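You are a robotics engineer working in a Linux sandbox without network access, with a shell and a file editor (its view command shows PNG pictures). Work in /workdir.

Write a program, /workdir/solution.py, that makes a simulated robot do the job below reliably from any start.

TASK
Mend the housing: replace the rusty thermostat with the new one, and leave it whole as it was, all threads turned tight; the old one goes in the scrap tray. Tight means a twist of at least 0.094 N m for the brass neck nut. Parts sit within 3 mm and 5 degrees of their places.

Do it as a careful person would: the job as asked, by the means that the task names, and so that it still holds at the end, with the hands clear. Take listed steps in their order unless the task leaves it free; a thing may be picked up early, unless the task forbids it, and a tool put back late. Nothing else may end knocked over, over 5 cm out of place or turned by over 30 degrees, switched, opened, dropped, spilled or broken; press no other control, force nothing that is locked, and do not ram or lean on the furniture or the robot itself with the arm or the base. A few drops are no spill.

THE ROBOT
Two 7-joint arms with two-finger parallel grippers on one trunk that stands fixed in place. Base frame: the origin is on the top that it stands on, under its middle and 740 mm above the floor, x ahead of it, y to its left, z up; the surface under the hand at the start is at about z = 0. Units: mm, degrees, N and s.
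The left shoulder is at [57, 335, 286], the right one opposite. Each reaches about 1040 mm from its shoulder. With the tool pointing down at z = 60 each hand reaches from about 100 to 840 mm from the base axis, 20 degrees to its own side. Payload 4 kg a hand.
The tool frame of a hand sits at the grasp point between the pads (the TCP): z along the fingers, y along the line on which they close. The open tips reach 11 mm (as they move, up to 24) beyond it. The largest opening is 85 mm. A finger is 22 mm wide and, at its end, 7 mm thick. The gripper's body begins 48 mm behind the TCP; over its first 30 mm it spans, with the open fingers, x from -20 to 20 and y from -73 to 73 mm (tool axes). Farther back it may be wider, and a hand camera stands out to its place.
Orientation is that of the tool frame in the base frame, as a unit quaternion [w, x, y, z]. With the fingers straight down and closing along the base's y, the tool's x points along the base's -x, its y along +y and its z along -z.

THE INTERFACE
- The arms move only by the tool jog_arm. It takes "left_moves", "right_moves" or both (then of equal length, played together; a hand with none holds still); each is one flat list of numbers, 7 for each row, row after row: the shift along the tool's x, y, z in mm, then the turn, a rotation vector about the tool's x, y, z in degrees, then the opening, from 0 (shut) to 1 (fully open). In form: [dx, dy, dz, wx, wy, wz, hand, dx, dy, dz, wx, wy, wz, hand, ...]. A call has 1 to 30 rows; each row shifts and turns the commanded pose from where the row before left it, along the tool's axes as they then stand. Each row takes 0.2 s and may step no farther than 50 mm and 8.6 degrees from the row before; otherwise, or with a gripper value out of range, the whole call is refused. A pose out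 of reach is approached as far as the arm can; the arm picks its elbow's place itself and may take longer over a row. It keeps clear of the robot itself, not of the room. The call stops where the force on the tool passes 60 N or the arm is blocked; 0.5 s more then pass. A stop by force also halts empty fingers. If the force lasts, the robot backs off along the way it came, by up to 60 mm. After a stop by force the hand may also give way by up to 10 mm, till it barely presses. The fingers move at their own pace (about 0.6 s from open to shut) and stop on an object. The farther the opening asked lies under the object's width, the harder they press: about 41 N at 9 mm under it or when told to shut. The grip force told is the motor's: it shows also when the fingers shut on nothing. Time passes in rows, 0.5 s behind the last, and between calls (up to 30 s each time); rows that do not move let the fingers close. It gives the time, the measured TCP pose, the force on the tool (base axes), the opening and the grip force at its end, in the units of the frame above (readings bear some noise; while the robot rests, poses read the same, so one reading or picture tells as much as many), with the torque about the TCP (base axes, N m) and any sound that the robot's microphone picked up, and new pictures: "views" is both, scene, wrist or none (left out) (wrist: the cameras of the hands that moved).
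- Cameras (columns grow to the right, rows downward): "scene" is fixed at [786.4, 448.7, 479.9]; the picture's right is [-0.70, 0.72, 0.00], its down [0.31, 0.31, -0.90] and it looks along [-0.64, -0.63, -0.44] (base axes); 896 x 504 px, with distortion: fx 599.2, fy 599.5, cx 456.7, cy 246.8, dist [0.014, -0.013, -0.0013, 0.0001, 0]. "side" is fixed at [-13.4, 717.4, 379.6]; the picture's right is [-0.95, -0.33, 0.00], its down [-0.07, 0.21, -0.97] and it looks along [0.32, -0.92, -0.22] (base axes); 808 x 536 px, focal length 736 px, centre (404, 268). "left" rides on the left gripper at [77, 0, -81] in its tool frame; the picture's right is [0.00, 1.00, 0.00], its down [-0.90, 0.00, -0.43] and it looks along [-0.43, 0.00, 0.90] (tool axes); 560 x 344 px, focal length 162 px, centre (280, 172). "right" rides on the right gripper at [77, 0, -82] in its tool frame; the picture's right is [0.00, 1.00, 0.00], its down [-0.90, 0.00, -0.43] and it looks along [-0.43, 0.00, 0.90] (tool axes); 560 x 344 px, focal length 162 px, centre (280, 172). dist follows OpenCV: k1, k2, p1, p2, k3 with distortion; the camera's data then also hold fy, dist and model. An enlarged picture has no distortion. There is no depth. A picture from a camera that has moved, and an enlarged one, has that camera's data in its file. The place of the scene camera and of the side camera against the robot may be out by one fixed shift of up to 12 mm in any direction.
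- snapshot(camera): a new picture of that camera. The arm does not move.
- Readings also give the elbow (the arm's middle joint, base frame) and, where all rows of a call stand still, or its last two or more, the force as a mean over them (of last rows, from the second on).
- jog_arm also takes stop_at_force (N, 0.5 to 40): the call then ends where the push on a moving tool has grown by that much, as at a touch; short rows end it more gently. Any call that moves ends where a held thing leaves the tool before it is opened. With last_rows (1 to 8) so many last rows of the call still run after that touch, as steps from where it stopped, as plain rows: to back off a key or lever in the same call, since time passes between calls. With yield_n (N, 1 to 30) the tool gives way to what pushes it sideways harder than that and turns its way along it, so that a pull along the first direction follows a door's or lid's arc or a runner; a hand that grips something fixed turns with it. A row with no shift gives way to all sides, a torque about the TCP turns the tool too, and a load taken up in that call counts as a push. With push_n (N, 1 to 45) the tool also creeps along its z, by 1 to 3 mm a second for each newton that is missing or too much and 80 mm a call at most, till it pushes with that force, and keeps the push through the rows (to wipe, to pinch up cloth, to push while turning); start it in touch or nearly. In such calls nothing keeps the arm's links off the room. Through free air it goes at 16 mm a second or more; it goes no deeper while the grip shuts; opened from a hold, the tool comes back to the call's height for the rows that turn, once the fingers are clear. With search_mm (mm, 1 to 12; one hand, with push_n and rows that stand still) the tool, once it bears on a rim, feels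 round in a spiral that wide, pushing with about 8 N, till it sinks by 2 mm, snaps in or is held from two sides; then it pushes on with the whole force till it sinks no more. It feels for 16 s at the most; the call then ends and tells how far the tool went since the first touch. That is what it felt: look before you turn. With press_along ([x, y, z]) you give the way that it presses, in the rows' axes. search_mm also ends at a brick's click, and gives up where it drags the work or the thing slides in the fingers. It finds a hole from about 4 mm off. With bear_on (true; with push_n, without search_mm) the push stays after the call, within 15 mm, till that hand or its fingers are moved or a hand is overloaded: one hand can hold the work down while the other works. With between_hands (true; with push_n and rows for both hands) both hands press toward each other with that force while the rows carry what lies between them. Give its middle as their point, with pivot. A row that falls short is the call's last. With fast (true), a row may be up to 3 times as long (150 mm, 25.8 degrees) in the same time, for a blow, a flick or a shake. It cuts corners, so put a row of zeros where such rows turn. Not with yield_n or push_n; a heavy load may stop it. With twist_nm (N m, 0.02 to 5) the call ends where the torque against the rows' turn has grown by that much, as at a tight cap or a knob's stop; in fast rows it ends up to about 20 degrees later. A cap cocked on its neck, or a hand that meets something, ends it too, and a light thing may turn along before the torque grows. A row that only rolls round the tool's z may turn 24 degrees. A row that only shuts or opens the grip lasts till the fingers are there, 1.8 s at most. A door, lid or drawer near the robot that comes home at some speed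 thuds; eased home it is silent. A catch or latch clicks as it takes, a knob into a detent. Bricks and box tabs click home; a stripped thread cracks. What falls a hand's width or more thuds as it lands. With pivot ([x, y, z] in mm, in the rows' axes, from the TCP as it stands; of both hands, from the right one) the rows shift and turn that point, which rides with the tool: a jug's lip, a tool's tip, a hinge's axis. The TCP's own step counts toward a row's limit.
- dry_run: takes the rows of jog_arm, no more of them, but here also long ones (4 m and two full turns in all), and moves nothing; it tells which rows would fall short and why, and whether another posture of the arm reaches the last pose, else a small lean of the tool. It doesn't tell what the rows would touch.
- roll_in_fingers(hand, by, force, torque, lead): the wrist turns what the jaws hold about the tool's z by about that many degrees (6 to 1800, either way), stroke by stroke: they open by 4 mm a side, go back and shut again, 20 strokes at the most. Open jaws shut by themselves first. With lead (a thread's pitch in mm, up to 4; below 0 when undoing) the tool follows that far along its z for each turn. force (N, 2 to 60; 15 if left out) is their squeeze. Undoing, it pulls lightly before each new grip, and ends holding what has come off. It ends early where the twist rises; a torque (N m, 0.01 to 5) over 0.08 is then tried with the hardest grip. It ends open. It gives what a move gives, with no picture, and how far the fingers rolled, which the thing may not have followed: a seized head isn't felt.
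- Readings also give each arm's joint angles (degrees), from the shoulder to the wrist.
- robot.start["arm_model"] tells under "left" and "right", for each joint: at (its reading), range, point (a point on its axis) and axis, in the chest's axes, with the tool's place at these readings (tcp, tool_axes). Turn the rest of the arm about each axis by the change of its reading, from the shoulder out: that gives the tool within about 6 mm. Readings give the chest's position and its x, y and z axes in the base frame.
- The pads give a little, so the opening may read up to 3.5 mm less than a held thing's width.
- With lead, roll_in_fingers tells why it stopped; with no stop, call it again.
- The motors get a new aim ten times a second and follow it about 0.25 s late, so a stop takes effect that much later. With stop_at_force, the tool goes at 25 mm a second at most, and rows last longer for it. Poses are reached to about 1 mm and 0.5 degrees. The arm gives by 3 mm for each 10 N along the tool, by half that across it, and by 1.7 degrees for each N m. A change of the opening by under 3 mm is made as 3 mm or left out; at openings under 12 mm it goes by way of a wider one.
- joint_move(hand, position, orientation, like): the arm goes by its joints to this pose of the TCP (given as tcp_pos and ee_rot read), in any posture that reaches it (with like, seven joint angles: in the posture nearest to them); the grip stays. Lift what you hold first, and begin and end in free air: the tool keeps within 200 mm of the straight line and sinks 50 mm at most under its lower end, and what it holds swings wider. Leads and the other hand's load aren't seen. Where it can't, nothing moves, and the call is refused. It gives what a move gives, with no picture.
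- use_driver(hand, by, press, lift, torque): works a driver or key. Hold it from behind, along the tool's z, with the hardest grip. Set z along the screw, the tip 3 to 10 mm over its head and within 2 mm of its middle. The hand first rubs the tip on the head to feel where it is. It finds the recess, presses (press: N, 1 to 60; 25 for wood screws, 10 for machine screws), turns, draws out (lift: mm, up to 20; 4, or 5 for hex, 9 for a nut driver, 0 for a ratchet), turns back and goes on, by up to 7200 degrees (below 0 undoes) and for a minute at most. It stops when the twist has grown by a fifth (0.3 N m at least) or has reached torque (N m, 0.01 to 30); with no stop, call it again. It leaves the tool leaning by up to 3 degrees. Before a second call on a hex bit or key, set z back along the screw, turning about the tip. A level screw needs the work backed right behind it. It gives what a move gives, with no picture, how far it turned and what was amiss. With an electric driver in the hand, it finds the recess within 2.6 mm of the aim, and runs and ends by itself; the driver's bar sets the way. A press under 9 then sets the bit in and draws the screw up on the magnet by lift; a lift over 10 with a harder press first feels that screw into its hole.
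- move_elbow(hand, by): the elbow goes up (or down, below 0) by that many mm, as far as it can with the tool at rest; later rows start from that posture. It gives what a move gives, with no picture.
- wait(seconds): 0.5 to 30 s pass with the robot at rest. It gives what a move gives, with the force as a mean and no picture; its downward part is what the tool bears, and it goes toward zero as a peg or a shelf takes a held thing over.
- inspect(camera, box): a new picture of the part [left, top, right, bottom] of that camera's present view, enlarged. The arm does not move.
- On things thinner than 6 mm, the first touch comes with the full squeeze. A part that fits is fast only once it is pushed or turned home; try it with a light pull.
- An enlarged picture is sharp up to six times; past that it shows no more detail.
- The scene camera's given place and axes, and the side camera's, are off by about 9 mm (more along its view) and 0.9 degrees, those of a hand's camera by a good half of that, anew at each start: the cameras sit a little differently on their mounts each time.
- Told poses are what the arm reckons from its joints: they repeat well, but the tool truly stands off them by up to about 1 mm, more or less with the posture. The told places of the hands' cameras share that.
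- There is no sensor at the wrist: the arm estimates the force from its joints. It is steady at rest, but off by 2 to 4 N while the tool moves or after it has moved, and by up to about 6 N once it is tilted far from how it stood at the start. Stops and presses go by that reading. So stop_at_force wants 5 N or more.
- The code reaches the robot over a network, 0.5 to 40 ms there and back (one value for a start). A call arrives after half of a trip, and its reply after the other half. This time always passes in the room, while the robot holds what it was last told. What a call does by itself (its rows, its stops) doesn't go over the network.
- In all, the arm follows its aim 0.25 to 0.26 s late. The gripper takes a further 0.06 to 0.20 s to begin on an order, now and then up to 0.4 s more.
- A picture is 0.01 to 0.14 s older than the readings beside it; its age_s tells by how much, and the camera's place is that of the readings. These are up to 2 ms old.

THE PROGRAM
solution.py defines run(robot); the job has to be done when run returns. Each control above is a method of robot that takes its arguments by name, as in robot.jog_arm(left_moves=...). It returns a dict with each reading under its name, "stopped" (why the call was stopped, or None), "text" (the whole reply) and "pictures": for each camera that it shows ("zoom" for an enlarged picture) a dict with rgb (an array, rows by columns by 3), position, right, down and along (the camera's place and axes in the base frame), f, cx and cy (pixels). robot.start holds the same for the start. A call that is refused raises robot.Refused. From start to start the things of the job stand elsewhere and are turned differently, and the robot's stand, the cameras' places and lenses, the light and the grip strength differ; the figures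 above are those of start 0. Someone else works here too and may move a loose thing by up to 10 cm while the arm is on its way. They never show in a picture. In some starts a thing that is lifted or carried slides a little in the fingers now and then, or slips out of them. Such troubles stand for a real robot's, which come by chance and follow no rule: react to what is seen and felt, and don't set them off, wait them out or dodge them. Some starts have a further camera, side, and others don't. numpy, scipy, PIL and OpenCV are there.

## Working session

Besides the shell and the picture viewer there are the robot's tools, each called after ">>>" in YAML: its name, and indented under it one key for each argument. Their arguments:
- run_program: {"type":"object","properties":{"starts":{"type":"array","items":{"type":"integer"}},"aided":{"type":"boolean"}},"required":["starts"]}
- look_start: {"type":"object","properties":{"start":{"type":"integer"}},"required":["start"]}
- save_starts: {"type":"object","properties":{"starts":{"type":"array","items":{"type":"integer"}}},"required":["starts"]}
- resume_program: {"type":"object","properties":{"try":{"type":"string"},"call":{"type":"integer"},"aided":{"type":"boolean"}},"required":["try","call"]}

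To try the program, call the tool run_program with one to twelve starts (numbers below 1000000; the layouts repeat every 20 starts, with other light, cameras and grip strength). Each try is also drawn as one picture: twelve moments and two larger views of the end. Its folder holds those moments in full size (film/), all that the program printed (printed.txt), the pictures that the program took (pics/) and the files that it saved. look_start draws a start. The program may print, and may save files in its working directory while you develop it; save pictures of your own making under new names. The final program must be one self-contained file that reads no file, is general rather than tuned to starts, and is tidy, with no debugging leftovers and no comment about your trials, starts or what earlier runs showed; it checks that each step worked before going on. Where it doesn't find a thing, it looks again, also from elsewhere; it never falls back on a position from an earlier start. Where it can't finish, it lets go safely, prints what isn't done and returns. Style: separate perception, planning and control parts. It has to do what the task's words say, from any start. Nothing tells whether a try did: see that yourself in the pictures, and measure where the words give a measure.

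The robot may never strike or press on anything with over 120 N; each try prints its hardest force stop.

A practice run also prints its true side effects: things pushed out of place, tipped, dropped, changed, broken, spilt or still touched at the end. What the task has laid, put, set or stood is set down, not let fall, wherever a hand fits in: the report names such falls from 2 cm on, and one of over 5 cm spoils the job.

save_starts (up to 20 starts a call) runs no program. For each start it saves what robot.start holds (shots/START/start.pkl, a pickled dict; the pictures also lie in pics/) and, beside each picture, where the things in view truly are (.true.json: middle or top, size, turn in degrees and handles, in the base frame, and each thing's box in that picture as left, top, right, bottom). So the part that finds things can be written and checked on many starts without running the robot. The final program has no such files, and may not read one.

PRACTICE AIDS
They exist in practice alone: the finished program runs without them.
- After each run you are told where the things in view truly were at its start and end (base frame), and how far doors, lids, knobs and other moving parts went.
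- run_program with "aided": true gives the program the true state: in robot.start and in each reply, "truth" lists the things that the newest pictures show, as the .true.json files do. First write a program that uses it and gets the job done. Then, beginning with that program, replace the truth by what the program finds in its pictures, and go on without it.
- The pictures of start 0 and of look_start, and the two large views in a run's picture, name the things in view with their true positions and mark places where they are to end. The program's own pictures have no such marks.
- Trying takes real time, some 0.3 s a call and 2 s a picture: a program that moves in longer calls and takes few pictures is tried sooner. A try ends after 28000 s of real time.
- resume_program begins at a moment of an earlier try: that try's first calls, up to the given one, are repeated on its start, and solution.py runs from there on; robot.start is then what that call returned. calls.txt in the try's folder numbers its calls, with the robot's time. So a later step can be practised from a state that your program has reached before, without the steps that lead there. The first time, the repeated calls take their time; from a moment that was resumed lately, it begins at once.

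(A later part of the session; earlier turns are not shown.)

```bash
cd /workdir && cat dev/lib.py dev/lib2.py dev/e9.py dev/e13.py dev/e15.py dev/e16.py dev/t5.py dev/t6.py dev/t7.py dev/common.py dev/mont.py dev/t2.py
```

```text
import numpy as np, cv2, pickle, json
from scipy.spatial.transform import Rotation as Rot

def quat_to_R(q):
    return Rot.from_quat([q[1], q[2], q[3], q[0]]).as_matrix()
def R_to_quat(R):
    x, y, z, w = Rot.from_matrix(R).as_quat()
    return [float(w), float(x), float(y), float(z)]
def rz(a): return Rot.from_euler('z', a, degrees=True).as_matrix()
def ry(a): return Rot.from_euler('y', a, degrees=True).as_matrix()
def rx(a): return Rot.from_euler('x', a, degrees=True).as_matrix()
DOWN = np.diag([-1., 1., -1.])
def down(yaw): return rz(yaw) @ DOWN

class Arm:
    def __init__(s, robot, side):
        s.robot, s.side = robot, side
        s.r = robot.start
        s.grip = min(1.0, s.r[side + '_finger_gap'] / 85.)
    @property
    def p(s): return np.array(s.r[s.side + '_tcp_pos'], float)
    @property
    def R(s): return quat_to_R(s.r[s.side + '_ee_rot'])
    @property
    def F(s): return np.array(s.r[s.side + '_ft_force'], float)
    @property
    def gap(s): return s.r[s.side + '_finger_gap']
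    def show(s, tag=''):
        r = s.r; k = s.side
        print(tag, 't', r['t'], 'p', r[k + '_tcp_pos'], 'q', r[k + '_ee_rot'], 'F', r[k + '_ft_force'], 'T', r[k + '_torque'], 'gap', r[k + '_finger_gap'], 'gf', r[k + '_finger_force'], 'j', r[k + '_joint angles'], 'stop', r['stopped'], 'snd', r.get('sound'))
    def jog(s, rows, **kw):
        flat = [float(v) for row in rows for v in row]
        s.r = s.robot.jog_arm(**{s.side + '_moves': flat}, **kw)
        return s.r
    def rows_to(s, p, R, grip, step=45., turn=8.):
        p0, R0 = s.p, s.R
        rv = Rot.from_matrix(R0.T @ R).as_rotvec(degrees=True)
        n = int(max(1, np.ceil(np.linalg.norm(p - p0) / step), np.ceil(np.linalg.norm(rv) / turn)))
        rows = []; Rc = R0
        for i in range(n):
            rows.append([*(Rc.T @ (p - p0) / n), *(rv / n), grip])
            Rc = Rc @ Rot.from_rotvec(rv / n, degrees=True).as_matrix()
        return rows
    def move(s, p=None, R=None, grip=None, step=45., turn=8., **kw):
        p = s.p if p is None else np.array(p, float)
        R = s.R if R is None else R
        if grip is not None: s.grip = grip
        rows = s.rows_to(p, R, s.grip, step, turn)
        while rows:
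            s.jog(rows[:30], **kw); rows = rows[30:]
            if s.r['stopped']: break
        return s.r
    def hand(s, g, n=1):
        s.grip = g
        return s.jog([[0, 0, 0, 0, 0, 0, g]] * n)
    def snap(s, name=None):
        r = s.robot.snapshot(camera=s.side)
        pic = r['pictures'][s.side]
        if name: save(name, pic, s)
        return pic
    def zoom(s, box, name=None):
        r = s.robot.inspect(camera=s.side, box=[int(v) for v in box])
        pic = r['pictures']['zoom']
        if name: save(name, pic, s)
        return pic
def save(name, pic, arm=None):
    d = dict(pic)
    if arm is not None: d['tcp'] = arm.p; d['R'] = arm.R; d['gap'] = arm.gap
    pickle.dump(d, open(name + '.pkl', 'wb'))
    cv2.imwrite(name + '.png', np.ascontiguousarray(pic['rgb'][..., ::-1]))
def project(pic, P):
    d = np.asarray(P, float) - pic['position']
    z = d @ pic['along']
    return np.stack([pic['cx'] + pic['f'] * (d @ pic['right']) / z, pic['cy'] + pic['f'] * (d @ pic['down']) / z], -1)
def box_at(pic, P, hw, hh=None):
    u, v = project(pic, P); hh = hh or hw * 344 / 560
    return [max(0, u - hw), max(0, v - hh), min(560, u + hw), min(344, v + hh)]
def settle(A, p, R, n=3, tol=0.15, **kw):
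    A.move(p, R, **kw)
    for i in range(n):
        if np.linalg.norm(A.p - p) < tol: break
        A.move(p, R)
def tr(r, name):
    return [(t['centre'], t['yaw'], t['tilt']) for t in r.get('truth', []) if name in t['name'] and 'centre' in t]
def ext(robot, cam, P, w, name):
    pic = robot.snapshot(camera=cam)['pictures'][cam]
    u, v = project(pic, P)
    r = robot.inspect(camera=cam, box=[int(u - w), int(v - w * .6), int(u + w), int(v + w * .6)]); save(name, r['pictures']['zoom'])
    return r
def yaw_of(R): return float(np.degrees(np.arctan2(-R[0, 1], R[1, 1])))
def brief(A, tag=''):
    r = A.r; k = A.side; R = A.R
    print(tag, 't', r['t'], 'p', r[k + '_tcp_pos'], 'yaw %.1f lean %.2f %.2f' % (yaw_of(R), np.degrees(R[0, 2]), np.degrees(R[1, 2])), 'F', r[k + '_ft_force'], 'Tz', r[k + '_torque'][2], 'gap', r[k + '_finger_gap'], 'gf', r[k + '_finger_force'], 'j1', r[k + '_joint angles'][0], 'j7', r[k + '_joint angles'][6], r['stopped'] or '', [(a, b) for a, b in r.items() if 'sound' in a or 'heard' in a] or '')
SHOULDER = {'left': np.array([57., 335.]), 'right': np.array([57., -335.])}
def wrap(a, c=0.): return (a - c + 180) % 360 - 180 + c
class Hand(Arm):
    def __init__(s, robot, side):
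        super().__init__(robot, side); s.sync()
        if s.r[side + '_finger_force'] > 10: s.grip = 0
    def sync(s): s.cp, s.cR = s.p, s.R
    def neutral(s, p):
        d = np.asarray(p)[:2] - SHOULDER[s.side]
        az = np.degrees(np.arctan2(d[1], d[0]))
        return az - 180 if s.side == 'right' else az + 165
    def play(s, way, **kw):
        """way: list of (p, R, grip)"""
        while way:
            rows = []
            for p, R, g in way[:30]:
                d = np.round(s.cR.T @ (p - s.cp), 1); w = np.round(Rot.from_matrix(s.cR.T @ R).as_rotvec(degrees=True), 1)
                s.cp = s.cp + s.cR @ d; s.cR = s.cR @ Rot.from_rotvec(w, degrees=True).as_matrix(); s.grip = g
                rows.append([*d, *w, g])
            s.jog(rows, **kw); way = way[30:]
            if s.r['stopped']: s.sync(); break
        return s.r
    def go(s, p=None, yaw=None, grip=None, lean=None, step=45., **kw):
        p = s.cp if p is None else np.array(p, float)
        y0 = wrap(yaw_of(s.cR), s.neutral(s.cp)); y1 = y0 if yaw is None else wrap(yaw, s.neutral(p))
        l0 = Rot.from_matrix(down(y0).T @ s.cR).as_rotvec(degrees=True); l1 = np.zeros(3) if lean is None else np.array(lean, float)
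        n = int(max(1, np.ceil(np.linalg.norm(p - s.cp) / step), np.ceil((abs(y1 - y0) + np.linalg.norm(l1 - l0)) / 8.)))
        g = s.grip if grip is None else grip
        way = [(s.cp + (p - s.cp) * t, down(y0 + (y1 - y0) * t) @ Rot.from_rotvec(l0 + (l1 - l0) * t, degrees=True).as_matrix(), g) for t in np.arange(1, n + 1) / n]
        return s.play(way, **kw)
    def jaw(s, g): return s.play([(s.cp, s.cR, g)])
    def see(s, name, P=None, hw=46):
        if P is None:
            r = s.robot.snapshot(camera=s.side); pic = r['pictures'][s.side]
        else:
            Rm = s.R; cam = dict(position=s.p + Rm @ [77, 0, -81], right=Rm @ [0, 1, 0], down=Rm @ [-.903, 0, -.43], along=Rm @ [-.43, 0, .903], f=162.4, cx=280, cy=172)
            u, v = project(cam, P); hh = hw * 344 / 560
            u = np.clip(u, hw, 560 - hw); v = np.clip(v, hh, 344 - hh)
            r = s.robot.inspect(camera=s.side, box=[int(u - hw), int(v - hh), int(u + hw), int(v + hh)]); pic = r['pictures']['zoom']
        pic = dict(pic); pic['truth'] = r.get('truth'); save(name, pic, s); s.last = r
        return r
def rolls(p, y0, y1, dz, g):
    n = int(np.ceil(abs(y1 - y0) / 21))
    return [(p + [0, 0, dz * t], down(y0 + (y1 - y0) * t), g) for t in np.arange(1, n + 1) / n]
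def run(robot):
    L = Hand(robot, 'left'); Rh = Hand(robot, 'right')
    (c, hy, _), = tr(robot.start, 'water housing'); H = rz(hy); O = np.array([c[0], c[1], 0.])
    W = lambda x, y, z: O + H @ [x, y, z]
    Rh.go([250, -560, 400], yaw=-45)
    L.go(W(0, 0, 330), yaw=L.neutral(O) + 90, grip=0.3); brief(L, 'over')
    side = 1 if hy < -45 else -1
    k = 0
    for sgn in (1, -1):
        mid = hy + (68 if sgn > 0 else 112) - 90
        N = W(55 * sgn, 0, 0)
        opts = [wrap(mid + a, L.neutral(N)) for a in (0, 180)]
        mid = min(opts, key=lambda a: abs(a - L.neutral(N)))
        first = mid + wrap((hy - 90 - mid) * 6) / 6
        print('mid', mid, 'first', first, 'neutral', L.neutral(N))
        L.go(N + [0, 0, 190], yaw=first, grip=0.3); L.go(N + [0, 0, 140]); brief(L, 'above')
        L.see(f'n{sgn}_above'); L.see(f'n{sgn}_abovez', N + [0, 0, 85])
        L.go(N + [0, 0, 101.5], step=10, stop_at_force=8); brief(L, 'down')
        L.jaw(0); brief(L, 'shut'); L.see(f'n{sgn}_held', N + [0, 0, 85])
        p = L.cp.copy(); o = 0.25; a, b = mid - 30, mid + 30
        L.play(rolls(p, first, b, 0, 0)); brief(L, 'first')
        for i in range(11):
            way = []
            for j in range(3):
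                way += [(p, down(b), o)] + rolls(p, b, a, 0, o) + [(p, down(a), 0)] + rolls(p, a, b, 1.25 / 6, 0); p = p + [0, 0, 1.25 / 6]
            L.play(way)
            if i % 5 == 0 or L.r['stopped']: brief(L, 'strokes')
        for i in range(8):
            way = [(p, down(b), o)] + rolls(p, b, a, 0, o) + [(p, down(a), 0)] + rolls(p, a, b, 1.25 / 6, 0); p = p + [0, 0, 1.25 / 6]
            L.play(way); z0 = L.p[2]; f0 = L.F[2]
            L.play([(p + [0, 0, 3.5], down(b), 0)]); print('pull', 34 + i, round(L.p[2] - z0, 1), round(L.F[2] - f0, 1))
            if L.p[2] - z0 > 2: break
            L.play([(p, down(b), 0)])
        L.go(L.cp + [0, 0, 15]); L.see(f'n{sgn}_off', L.p - [0, 0, 25]); L.go(L.cp + [0, 0, 30])
        L.go(W(130 * sgn, 0, 170)); 
        S = W(side * 135, -35 + 60 * k, 0); k += 1
        L.go(W(130 * sgn, 0, 200)); L.go(S + [0, 0, 200], yaw=hy - 90 + (0 if abs(wrap(hy - 90, L.neutral(S)) - L.neutral(S)) < 90 else 180)); L.go(S + [0, 0, 50]); brief(L, 'spot')
        L.go(S + [0, 0, 30], step=3, stop_at_force=5); brief(L, 'touch')
        L.jaw(0.3); L.go(S + [0, 0, 80]); L.see(f'n{sgn}_laid', S + [0, 0, 20]); print(tr(L.last, 'nut'))
        L.go(S + [0, 0, 200])
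def run(robot):
    L = Hand(robot, 'left')
    r = robot.snapshot(camera='left')
    (c, hy, _), = tr(r, 'water housing'); H = rz(hy); O = np.array([c[0], c[1], 0.])
    W = lambda x, y, z: O + H @ [x, y, z]
    L.go(W(0, 0, 130), yaw=hy + 90, grip=0.35); L.see('o_over', W(0, 0, 70), 60)
    L.go(W(0, 0, 104)); L.go(W(0, 0, 80), step=3, stop_at_force=6); brief(L, 'touch')
    L.go(W(0, 0, 95)); L.jaw(0); brief(L, 'shut'); L.see('o_shut', W(0, 0, 70), 60); print(tr(L.last, 'rusty'))
    L.go(W(0, 0, 105), step=3); brief(L, 'pull'); print(tr(L.robot.snapshot(camera='left'), 'rusty'))
    L.go(W(0, 0, 135), step=10); brief(L, 'lift'); L.see('o_lift', L.p - [0, 0, 25], 60); print(tr(L.last, 'rusty'))
    L.go(W(0, 0, 170)); T = W(195, 123, 0)
    L.go(T + [0, 0, 170]); L.see('o_tray_wide'); L.go(T + [0, 0, 90]); L.see('o_tray', L.p - [0, 0, 25], 60)
    L.go(T + [0, 0, 60], step=3, stop_at_force=6); brief(L, 'tray touch')
    L.jaw(0.35); L.go(T + [0, 0, 150]); L.see('o_laid', T + [0, 0, 40], 80); print(tr(L.last, 'rusty'))
    L.go(T + [0, 0, 190]); L.go(W(0, 0, 190)); L.go(W(0, 0, 140)); L.see('empty', W(0, 0, 65), 80); L.go(yaw=hy + 150); L.see('empty2', W(0, 0, 65), 60)
    ext(robot, 'scene', W(0, 0, 60), 75, 'scene_empty')
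    L.go(W(0, 0, 190)); r = robot.snapshot(camera='left')
    (c, ty, _), = tr(r, 'new thermo'); T = np.array([c[0], c[1], 0])
    L.go(T + [0, 0, 190], yaw=ty + 90); L.go(T + [0, 0, 110]); L.see('t_over', T + [0, 0, 45], 60)
    L.go(T + [0, 0, 71], step=10, stop_at_force=8); L.jaw(0); brief(L, 'new shut'); L.see('t_shut', T + [0, 0, 45], 60); print(tr(L.last, 'new th'))
    L.go(T + [0, 0, 170]); L.see('t_lift', L.p - [0, 0, 25], 60); print(tr(L.last, 'new th'))
    L.go(W(0, 0, 170), yaw=hy + 90); L.go(W(0, 0, 128)); L.see('t_above', L.p - [0, 0, 25], 70); brief(L, 'above'); print(tr(L.last, 'new th'))
    L.go(W(0, 0, 104), step=8, stop_at_force=6); L.see('t_near', L.p - [0, 0, 25], 70); brief(L, 'near')
    L.go(W(0, 0, 88), step=3, stop_at_force=6); brief(L, 'seat'); L.see('t_seat', L.p - [0, 0, 25], 70); print(tr(L.last, 'new th'))
    L.jaw(0.35); L.go(W(0, 0, 140)); L.see('t_in', W(0, 0, 65), 80); print(tr(L.last, 'new th'))
    L.go(W(0, 0, 190)); r = robot.snapshot(camera='left')
    c, ny, _ = tr(r, 'outlet neck')[0]; S = np.array([c[0], c[1], 0]) - rz(ny) @ [0, 1, 0]
    L.go(S + [0, 0, 190], yaw=ny + 90, grip=0.75); L.go(S + [0, 0, 100]); L.go(S + [0, 0, 54], step=10, stop_at_force=8); L.jaw(0); brief(L, 'neck shut')
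    L.go(S + [0, 0, 145]); L.go(W(0, 0, 145), yaw=hy + 90); L.go(W(0, 0, 132)); L.see('n_above', W(0, 0, 90), 110); print(tr(L.last, 'outlet neck'))
    L.go(W(0, 0, 100), step=3, stop_at_force=8); brief(L, 'neck touch'); L.see('n_on', W(0, 0, 75), 110); print(tr(L.last, 'outlet neck'))
    L.jaw(0.75); L.go(W(0, 0, 190)); L.see('n_left', W(0, 0, 75), 90); print(tr(L.last, 'outlet neck'))
def rolls(p, y0, y1, dz, g):
    n = int(np.ceil(abs(y1 - y0) / 21))
    return [(p + [0, 0, dz * t], down(y0 + (y1 - y0) * t), g) for t in np.arange(1, n + 1) / n]
def run(robot):
    L = Hand(robot, 'left')
    r = robot.snapshot(camera='left')
    (c, hy, _), = tr(r, 'water housing'); H = rz(hy); O = np.array([c[0], c[1], 0.])
    W = lambda x, y, z: O + H @ [x, y, z]
    N = W(55, 0, 0); mid = hy + 68 - 90; mid = min([wrap(mid + a, L.neutral(N)) for a in (0, 180)], key=lambda a: abs(a - L.neutral(N)))
    nut = lambda: [t for t in tr(robot.snapshot(camera='left'), 'brass neck nut') if t[0][2] > 50]
    for off in ((2, -1.5), (-3.5, 1)):
        Q = N + [*off, 0]
        L.go(Q + [0, 0, 116]); L.go(Q + [0, 0, 104], step=2, stop_at_force=6); brief(L, 'touch')
        r = L.jog([[0, 0, 0, 0, 0, 0, 0]] * 3, push_n=8, search_mm=4); L.sync(); brief(L, 'search'); print(r['text'][:420]); print(nut())
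        if off[0] > 0: L.go(L.cp * [1, 1, 0] + [0, 0, 116])
    p = L.cp - [0, 0, 1.0]; a, b, o = mid - 30, mid + 30, 0.25
    L.play(rolls(p, a, b, 0, 0)); brief(L, 'ccw'); L.play(rolls(p, b, a, -0.2, 0)); brief(L, 'cw'); print(nut())
    L.play([(p + [0, 0, 4], down(a), 0)]); brief(L, 'pull'); L.play([(p + [0, 0, 1], down(a), 0)]); p = p + [0, 0, 0.8]
    for i in range(11):
        way = []
        for j in range(3):
            way += [(p, down(a), o)] + rolls(p, a, b, 0, o) + [(p, down(b), 0)] + rolls(p, b, a, -1.25 / 6, 0); p = p - [0, 0, 1.25 / 6]
        L.play(way)
        if i % 5 == 0 or L.r['stopped']: brief(L, 'strokes')
    print(nut())
def rolls(p, y0, y1, dz, g):
    n = int(np.ceil(abs(y1 - y0) / 21))
    return [(p + [0, 0, dz * t], down(y0 + (y1 - y0) * t), g) for t in np.arange(1, n + 1) / n]
def run(robot):
    L = Hand(robot, 'left'); L.r = robot.wait(seconds=0.5); L.sync()
    nut = lambda: [t for t in tr(robot.snapshot(camera='left'), 'brass neck nut') if t[0][2] > 50]
    a, b, o = 38, 98, 0.25; p = L.cp.copy()
    def line(tag):
        r = L.r; print(tag, 'cmd %.1f yaw %.2f' % (yaw_of(L.cR), yaw_of(L.R)), 'Tz', r['left_torque'][2], 'gap', L.gap, r['left_finger_force'], [(k, v) for k, v in r.items() if 'sound' in k or 'mean' in k], r['stopped'] or '')
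    for j in range(2):
        L.play([(p, down(a), o)] + rolls(p, a, b, 0, o) + [(p, down(b), 0)]); line('grip')
        for k in range(1, 7):
            L.play([(p, down(b - 10 * k), 0)]); line('turn')
        p = p - [0, 0, 0.2]; print(nut())
    L.play([(p, down(a), o)] + rolls(p, a, b, 0, o) + [(p, down(b), 0)]); line('grip'); print(nut())
    for k in range(1, 21):
        L.play([(p, down(b - 3 * k), 0)]); line('turn')
        if k % 2 == 0:
            L.r = robot.wait(seconds=0.5); line('   wait'); print(nut())
        if 'crack' in L.r['text']: break
    print(L.r['text'][-500:])
exec(open('/workdir/dev/gauge.py').read())
SS = (0, 6, 9, 17, 22, 35, 53)
def b(ro, z0, z1, ri, zi, bx, by, bz, pr, pz, ly, lz, cr, cz):
    E = [Outline([circle(ro, z) for z in (z0, z1)], DARK, 60), Rim(circle(ri, zi), LIGHT, 60), Rim(rectangle(bx, by, bz), ANY, 40), Rim(circle(pr, pz), ANY, 12), Rim(circle(cr, cz), ANY, 30)]
    for k in (1, -1):
        n = np.array([0, k * (bz - lz), ly - by]); n /= length(n)
        E += [Rim([[k * bx, k * by, bz], [k * bx, k * ly, lz]], ANY, 8, n, False), Rim([[-k * bx, k * ly, lz], [-k * bx, k * by, bz]], ANY, 8, n, False)]
    return Thing(E)
G = []
for s in (0, 9, 22, 35, 53):
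    V = [R('011', n, s) for n in ('t0', 't1', 't2')]; t = tr(V[0], 'new th')[0]
    G.append((Pose.level(t['centre'], t['yaw']), [1, 1, 0, 0, 0, 1], V + ([R('014', 't_over')] if s == 0 else [])))
G.append((HP[0].raised(59.5), [1, 1, 1, 0, 0, 1], [R('014', 't_in')]))
G.append((HP[0].raised(59.5), [1, 1, 1, 0, 0, 1], [R('013', n) for n in 's0 s1 s2 s3 s_near'.split()] + [R('014', 'o_over')]))
st = gauge(b, dict(ro=27, z0=2, z1=4, ri=24.5, zi=4.5, bx=6, by=8.5, bz=22, pr=1.8, pz=23, ly=15, lz=8, cr=17, cz=4.5), G, reaches=(2, 2, 1.2, .8, .5, .4, .4))
sheet([st[i] for i in (0, 1, 3, 4, 7, 10, 13, 16, 17, 18, 21, 22)])
exec(open('/workdir/dev/gauge.py').read())
def hull(P): return P[cv2.convexHull(P[:, :2].astype(np.float32), returnPoints=False)[:, 0]]
def flange(R, r, z): return hull(np.vstack([circle(R, z, count=48)] + [circle(r, z, (x, 0), 24) for x in (-55, 55)]))
def b(R, r, z1, my, mz, lean, mi, br, bz, bz2, bo, boz, hr=None, hz=0):
    M = Pose([0, my, mz], rotation([-lean, 0, 0]))
    E = [Rim(flange(R, r, z1), ANY, 120)] + ([Rim(circle(hr, hz, (x, 0)), DARK, 20) for x in (-55, 55)] if hr else [])
    E += [Rim(M @ circle(mi, 0), DARK, 30, M.R[:, 2]), Outline([M @ circle(16.5, 0), M @ circle(br, bz), M @ circle(br, bz2)], ANY, 50), Outline([circle(bo, 0), circle(bo, boz)], ANY, 50)]
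    return Thing(E)
G = [(HP[s].raised(75), [1, 1, 0, 0, 0, 1], [R('011', n, s) for n in 'h0 h1 h2 h3 h4'.split()]) for s in (0, 6, 22)]
D = dict(R=36.7, r=11.8, z1=-.5, my=25.2, mz=63.9, lean=35, mi=13.6, br=18.3, bz=-3, bz2=-5, bo=24, boz=20)
st = gauge(b, D, G, reaches=(2, 2, 1.2, .8, .5, .4, .4), dsig=3)
G = [(Pose.level([207, -206, 22], -90), [2, 2, 0, 0, 0, 1], [R('013', n) for n in ('k_let', 'k_laid')])]
for run, n, z in (('013', 'k_lift', 95), ('013', 'k_lift2', 118), ('014', 'n_above', 101)): G.append((HP[0].raised(z), [2, 2, 2, 0, 0, 1], [R(run, n)]))
st2 = gauge(b, dict(D, hr=4.7, hz=0), G, reaches=(3, 2, 2, 1.2, .8, .5, .4, .4), dsig=1)
sheet([st[i] for i in (0, 2, 3, 9)] + st2)
print('nut')
def nut(af, ch, ro, ri, top):
    return Thing([Outline([circle(af / np.sqrt(3), z, count=6) for z in (ch - 6.5, top - ch)] + [circle(ro, z, count=18) for z in (-6.5, top)], BRASS, 60), Rim(circle(ro, top), ANY, 30), Rim(circle(ri, top), DARK, 30)])
G = [(HP[s] @ Pose([55 * k, 0, 81.5]), [1, 1, 0, 0, 0, 3], [R('011', f'n{k}', s)] + [R('011', f'h{i}', s) for i in (0, 4)]) for s in (0, 6, 9, 22, 35) for k in (1, -1)]
G.append((Pose.level([242, -117, 18.5], -30), [1, 1, 0, 0, 0, 3], [R('015', n) for n in ('b_over', 'b_down')]))
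st = gauge(nut, dict(af=13, ch=.8, ro=6.3, ri=4, top=6.5), G, reaches=(1.2, 1, .8, .5, .4, .4), dsig=1)
sheet(st[:24:3] + st[-2:], '/workdir/dev/m2.png', 4, 490)
print('tray')
def tray(hx, hy, z, w): return Thing([Outline([rectangle(hx, hy, k) for k in (12, z)], RED, 120), Rim(rectangle(hx - w, hy - w, z), ANY, 60)])
G = [(Pose.level([340, -185, 0], -90), [1, 1, 0, 0, 0, 1], [R('014', n) for n in ('o_laid', 'o_tray_wide')] + [R('011', 'survey')])]
st = gauge(tray, dict(hx=65, hy=55, z=40, w=4), G, dsig=1)
exec(open('/workdir/dev/gauge.py').read())
import common
def chroma(c): c = np.log(c + 8.); return np.stack([c[..., 0] - c[..., 1], c[..., 1] - c[..., 2], c.mean(-1)], -1)
for s in range(20):
    st = common.load(s); T = truth(s); t = T['water housing'][0]; H = Pose.level([*t['centre'][:2], 0], t['yaw'])
    for side in ('left', 'right'):
        q = st[side + '_ee_rot']; tool = Pose(st[side + '_tcp_pos'], Rotation.from_quat([*q[1:], q[0]]).as_matrix())
        v = View(st['pictures'][side], tool, CAMERA, 85)
        def col(P):
            px = v.project(P)[None]; ok = v.shows(px)[0]
            return chroma(np.median(v.read(v.rgb, px)[0][ok], 0)) if ok.sum() > 3 else np.full(3, np.nan)
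        wood = col(H @ box(span(280, 20), [20, 50, 90, 200], [12]))
        out = [wood] + [col(P) - wood for P in (H @ box([-80, 80], span(40, 10), [23]), H @ box(span(25, 10) + 205, span(25, 10) + 115, [16]), circle(12, 45, T['new thermostat'][0]['centre']), H @ box([-35, -30, 30, 35], [-5, 0, 5], [75]), H @ box([-360, 360], span(80, 20), [0]))]
        print(s, side[0], *out)
import pickle,json,glob,numpy as np,cv2
def load(s):
    return pickle.load(open(f'/workdir/shots/{s}/start.pkl','rb'))
def truth(s):
    seen={}
    for f in glob.glob(f'/workdir/shots/{s}/pics/*.true.json'):
        for i in json.load(open(f))['things']:
            if 'centre' in i:
                seen[(i['name'],tuple(i['centre']))]=i
    out={}
    for (n,c),i in seen.items(): out.setdefault(n,[]).append(i)
    return out
import sys,cv2,numpy as np,os
def mont(files,out,cols=3,w=640):
    ims=[]
    for f in files:
        im=cv2.imread(f) if isinstance(f,str) else f
        h=int(w*344/560)
        s=min(w/im.shape[1],h/im.shape[0])
        im=cv2.resize(im,None,fx=s,fy=s,interpolation=cv2.INTER_AREA if s<1 else cv2.INTER_CUBIC)
        c=np.zeros((h,w,3),np.uint8); c[:im.shape[0],:im.shape[1]]=im[:h,:w]
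        if isinstance(f,str): cv2.putText(c,os.path.basename(f)[:-4],(5,18),0,0.55,(0,255,255),1,cv2.LINE_AA)
        ims.append(c)
    while len(ims)%cols: ims.append(np.zeros_like(ims[0]))
    cv2.imwrite(out,np.vstack([np.hstack(ims[i:i+cols]) for i in range(0,len(ims),cols)]))
if __name__=='__main__':
    mont(sys.argv[4:],sys.argv[1],int(sys.argv[2]),int(sys.argv[3]))
exec(open('/workdir/dev/off.py').read())
M = {}; ims = []
for s in (0, 6, 9, 17, 22, 35, 53):
    t = truth(s % 20)['water housing'][0]; P = Pose.level([*t['centre'][:2], 0.], t['yaw'])
    S = []
    for n in 'h0 h1 h2 h3 h4 survey twide'.split():
        v = load(f'/workdir/runs/011_start{s}/{n}.pkl')
        p, q = fit(HOUSING, P, [v], [10, 10, 10, 1, 1, 2], [20, 12, 6, 3, 1.5, 1, .7])
        if q > .6: S.append((v, p))
    m, h, e = calibrate(S)
    v = load(f'/workdir/runs/011_start{s}/f30.pkl', m); v.clear[:] = 1
    p, q = match(FINGERS, [v.tool], box([0], span(3, .5), span(4, .5)) @ v.tool.R.T, .5, [v], [1, 1, 1, .5, .5, .5])
    m2, h, e2 = calibrate(S, (v, p)); M[s] = (m2.p, m2.R, h.p, h.R)
    print(s, m.p - CAMERA.p, m2.p - CAMERA.p, CAMERA.step_to(m2)[3:], P.step_to(h)[[0, 1, 5]], e2, '%.2f' % q, v.tool.step_to(p))
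pickle.dump(M, open('/workdir/dev/mounts.pkl', 'wb'))
```

View /workdir/start0/pics/000_scene.png

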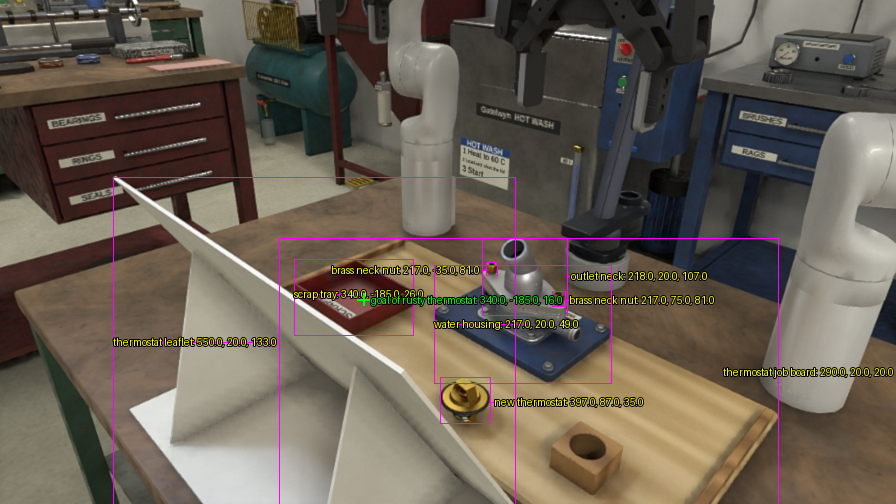

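View /workdir/dev/lefts.png

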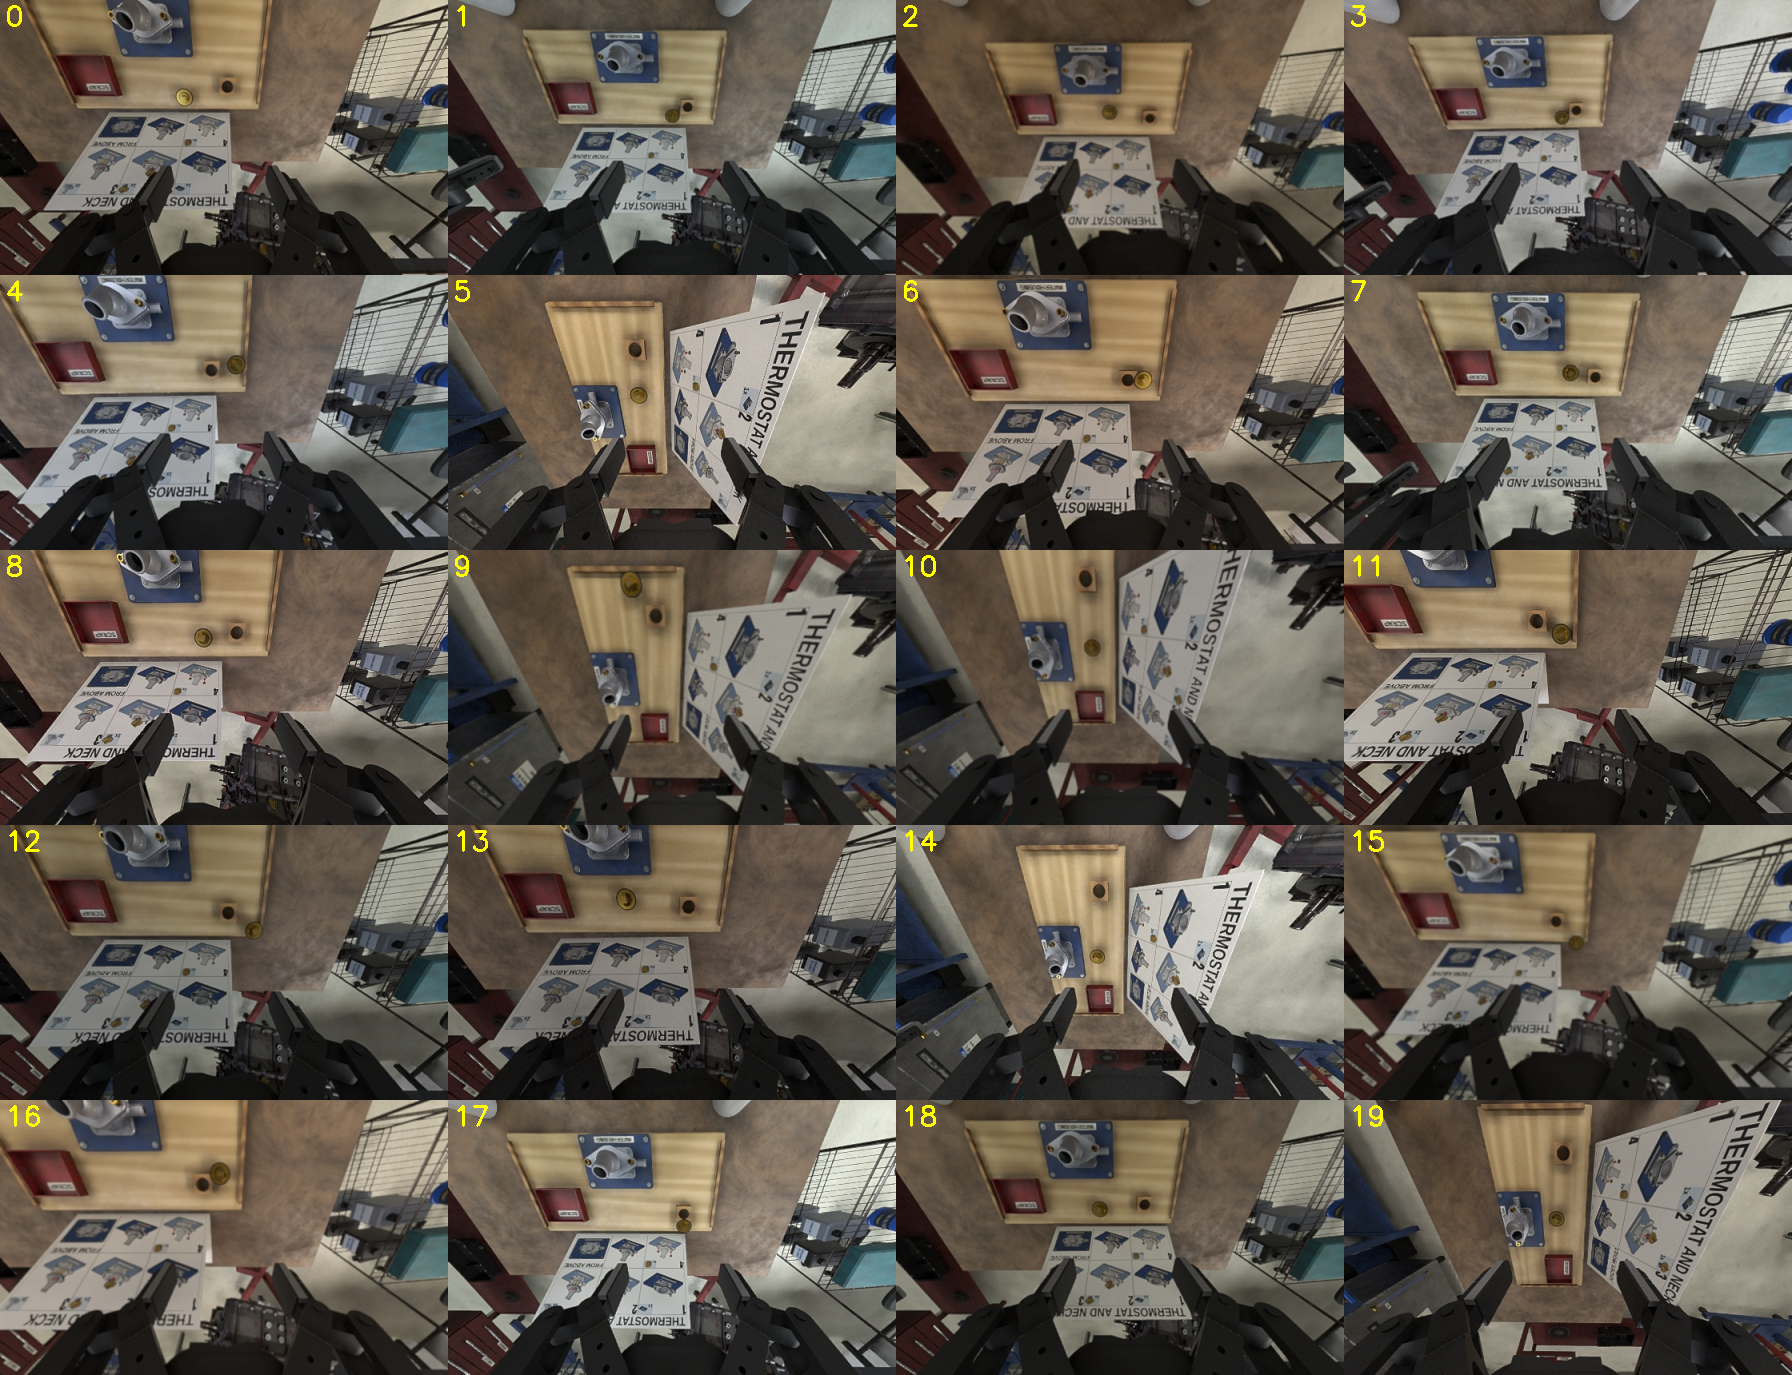

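```bash
cd /workdir && ls runs runs/00[1-4]*/ pics | head -120; cat shots/6/pics/000_left.true.json | head -c 2500
```

```text
pics:

runs:
002_start0
003_start0
004_start0
005_start0
006_start0
007_start0
008_start0
009_start0
010_start0
010_start5
011_start0
011_start11
011_start17
011_start22
011_start35
011_start53
011_start6
011_start9
012_start11
013_start0
014_start0
015_start0
016_start0
017_start0

runs/002_start0/:
calls.txt
film
film.png
leaf.pkl
leaf.png
leaf_side.pkl
leaf_side.png
newz.pkl
newz.png
nutz.pkl
nutz.png
pics
printed.txt
scene_217.pkl
scene_217.png
scene_397.pkl
scene_397.png
side_217.pkl
side_217.png
side_397.pkl
side_397.png
solution.py
top.pkl
top.png
top2.pkl
top2.png
top2z.pkl
top2z.png
topz.pkl
topz.png

runs/003_start0/:
a.pkl
a.png
az.pkl
az.png
b.pkl
b.png
bz.pkl
bz.png
calls.txt
film
film.png
pics
printed.txt
s0.pkl
s0.png
s1.pkl
s1.png
s2.pkl
s2.png
s3_0.pkl
s3_0.png
s3_1.pkl
s3_1.png
s3_2.pkl
s3_2.png
solution.py

runs/004_start0/:
calls.txt
d0.pkl
d0.png
film
film.png
pics
printed.txt
s0.pkl
s0.png
s1.pkl
s1.png
solution.py
t0.pkl
t0.png
t1.pkl
t1.png
t2.pkl
t2.png
t3.pkl
t3.png
t4.pkl
t4.png
t5.pkl
t5.png
{"time_s": 0.0, "things": [{"name": "new thermostat", "centre": [415.0, 263.0, 36.0], "size": [54.0, 54.0, 46.0], "yaw": -56.0, "tilt": 7, "foot_top_z": [9.0, 63.0], "box": [297, 119, 320, 143]}, {"name": "outlet neck", "centre": [268.0, 20.0, 107.0], "size": [134.0, 75.0, 83.0], "yaw": -90.0, "tilt": 0, "foot_top_z": [65.0, 148.0], "box": [137, 20, 217, 74]}, {"name": "brass neck nut", "centre": [267.0, 75.0, 81.0], "size": [13.0, 15.0, 13.0], "yaw": -90.0, "tilt": 0, "foot_top_z": [75.0, 88.0], "box": [200, 41, 212, 54]}, {"name": "brass neck nut", "centre": [267.0, -35.0, 81.0], "size": [13.0, 15.0, 13.0], "yaw": -90.0, "tilt":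 0, "foot_top_z": [75.0, 88.0], "box": [132, 41, 141, 52]}, {"name": "scrap tray", "top": [390.0, -185.0, 16.0], "size": [122.0, 102.0], "yaw": -90.0}, {"name": "scrap tray", "centre": [390.0, -185.0, 26.0], "size": [130.0, 110.0, 28.0], "yaw": -90.0, "tilt": 0, "foot_top_z": [12.0, 40.0], "box": [64, 93, 153, 144]}, {"name": "thermostat leaflet", "centre": [600.0, 20.0, 133.0], "size": [420.0, 193.0, 265.0], "yaw": -90.0, "tilt": 0, "foot_top_z": [0.0, 265.0], "box": [52, 162, 299, 303]}, {"name": "thermostat job board", "centre": [340.0, 20.0, 20.0], "size": [620.0, 300.0, 40.0], "yaw": -90.0, "tilt": 0, "foot_top_z": [0.0, 40.0], "box": [13, 5, 351, 158]}, {"name": "water housing", "centre": [267.0, 20.0, 49.0], "size": [200.0, 140.0, 73.0], "yaw": -90.0, "tilt": 0, "foot_top_z": [12.0, 85.0], "box": [126, 7, 245, 94]}]}
```

```bash
cd /workdir && cat runs/016_start0/printed.txt | cut -c1-700 | head -30; tail -5 runs/016_start0/calls.txt | cut -c1-300; cat runs/015_start0/printed.txt | cut -c1-400 | head -40
```

```text
touch t 422.4 p [219.0, -36.2, 111.0] yaw 37.8 lean -0.07 -0.15 F [-0.2, 2.2, 1.9] Tz 0.16 gap 12.8 gf 40.4 j1 39.7 j7 48.5 stopped in row 5 (left hand): the force on the tool changed by as much as was asked; the commanded pose now lies on the row's line, as far along as the tool got 
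search t 430.1 p [217.5, -33.8, 108.1] yaw 38.1 lean -0.18 -0.18 F [0.4, 0.9, 2.1] Tz -0.09 gap 12.8 gf 41.1 j1 39.7 j7 48.1 stopped in row 3 (left hand): it sank and bears again, or is held from two sides; the commanded pose is now the measured one 
t: 430.1
left_tcp_pos: [217.5, -33.8, 108.1]
left_ee_rot: [-0.002, -0.326, 0.945, -0.001]
left_ft_force: [0.4, 0.9, 2.1]
left_mean force: [-0.84, 2.91, 10.02]
left_torque: [0.02, -0.07, -0.09]
left_finger_gap: 12.8
left_finger_force: 41.1
left_joint angles: [39.7, 33.4, -37.9, 111.6, 28.5, 44.4, 48.1]
left_elbow: [239.9, 189.0, 639.0]
right_tcp_pos: [249.6, -559.9, 400.1]
right_ee_rot: [0.001, 0.382, 0.924, 0.002]
ri
[([217.0, -36.0, 89.0], -52.0, 0)]
touch t 433.3 p [213.7, -34.7, 110.3] yaw 38.1 lean -0.18 -0.18 F [0.0, 1.0, 1.8] Tz 0.05 gap 12.8 gf 41.0 j1 40.0 j7 47.9 stopped in row 5 (left hand): the force on the tool changed by as much as was asked; the commanded pose now lies on the row's line, as far along as the tool got 
search t 442.6 p [217.5, -34.0, 107.7] yaw 38.3 lean 0.36 0.37 F [-0.5, 0.4, 2.0] Tz 0.06 gap 12.8 gf 40.6 j1 40.6 j7 47.1 stopped in row 3 (left hand): it sank and bears again, or is held from two sides; the commanded pose is now the measured one 
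t: 442.6
left_tcp_pos: [217.5, -34.0, 107.7]
left_ee_rot: [0.004, -0.328, 0.945, 0.002]
left_ft_force: [-0.5, 0.4, 2.0]
left_mean force: [-0.43, 1.38, 8.51]
left_torque: [0.04, -0.32, 0.06]
left_finger_gap: 12.8
left_finger_force: 40.6
left_joint angles: [40.6, 33.5, -37.4, 111.4, 28.9, 45.0, 47.1]
left_elbow: [238.0, 186.0, 639.0]
right_tcp_pos: [249.7, -559.9, 400.1]
right_ee_rot: [0.001, 0.382, 0.924, 0.002]
266 516.7 s jog_arm
267 525.5 s jog_arm
268 534.1 s jog_arm
269 542.5 s jog_arm
270 542.5 s snapshot
shut t 374.2 p [241.5, -117.2, 37.7] yaw 59.9 lean 0.13 0.47 F [0.8, 0.1, 1.2] Tz -0.24 gap 12.8 gf 40.2 j1 51.3 j7 27.7  
[([218.0, -35.0, 102.0], -52.0, 1), ([182.0, -115.0, 19.0], 30.0, 0)]
(0, 0) [ -0.2   0.4 108.3] [0.  2.  1.7] [ -0.2   0.4 108.3] [([217.0, -36.0, 89.0], -52.0, 0), ([182.0, -115.0, 19.0], 30.0, 0)]
(1, 0) [ 1.400e+00 -1.000e-01  1.106e+02] [-0.6  0.8  2.5] [ 1.400e+00 -1.000e-01  1.106e+02] []
(2, 0) [  1.7  -1.  110.8] [1.  1.1 2.2] [  1.7  -1.  110.8] [([219.0, -37.0, 92.0], -52.0, 0), ([182.0, -115.0, 19.0], 30.0, 0)]
(3, 0) [  2.7   1.  110.8] [0.4 0.9 1.9] [  2.7   1.  110.8] []
(-1, 0) [ -0.7   0.  108.2] [0.4 0.9 1.5] [ -0.7   0.  108.2] []
(-2, 0) [ -1.3  -0.3 108. ] [0.3 0.4 2.3] [ -1.3  -0.3 108. ] [([217.0, -36.0, 89.0], -54.0, 0), ([182.0, -115.0, 19.0], 30.0, 0)]
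(-3, 0) [ -3.2   0.  110.7] [1.2 2.  3.5] [ -3.2   0.  110.7] []
(0, 1) [1.000e-01 5.000e-01 1.083e+02] [0.9 0.6 1.2] [1.000e-01 5.000e-01 1.083e+02] []
(0, 2) [-1.000e-01  1.400e+00  1.086e+02] [ 1.8 -0.8  1. ] [-1.000e-01  1.400e+00  1.086e+02] [([217.0, -35.0, 89.0], -53.0, 0), ([182.0, -115.0, 19.0], 30.0, 0)]
(0, 3) [ -0.2   4.  110.9] [0.5 0.2 2.5] [ -0.2   4.  110.9] []
(0, -1) [-1.000e-01 -1.000e+00  1.109e+02] [1.3 0.1 1.7] [-1.000e-01 -1.000e+00  1.109e+02] []
(0, -2) [ 1.00e-01 -2.30e+00  1.11e+02] [-0.9  0.9  2.2] [ 1.00e-01 -2.30e+00  1.11e+02] [([217.0, -39.0, 92.0], -53.0, 0), ([182.0, -115.0, 19.0], 30.0, 0)]
(0, -3) [ -0.4  -2.7 110.8] [-0.7  2.1  2.2] [ -0.4  -2.7 110.8] []
```

View /workdir/runs/002_start0/leaf.png

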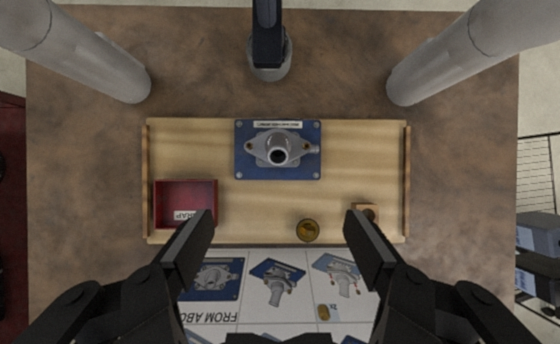

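```bash
cd /workdir && python dev/mont.py dev/m.png 4 490 runs/014_start0/{o_over,o_shut,o_lift,o_laid,empty,t_over,t_lift,t_above,t_near,t_in,n_above,n_on}.png runs/015_start0/{b_over,b_down,b_lift,b_above,b_above_wide,b_touch,b_after}.png runs/013_start0/k_over.png
```

```text
(no output)
```

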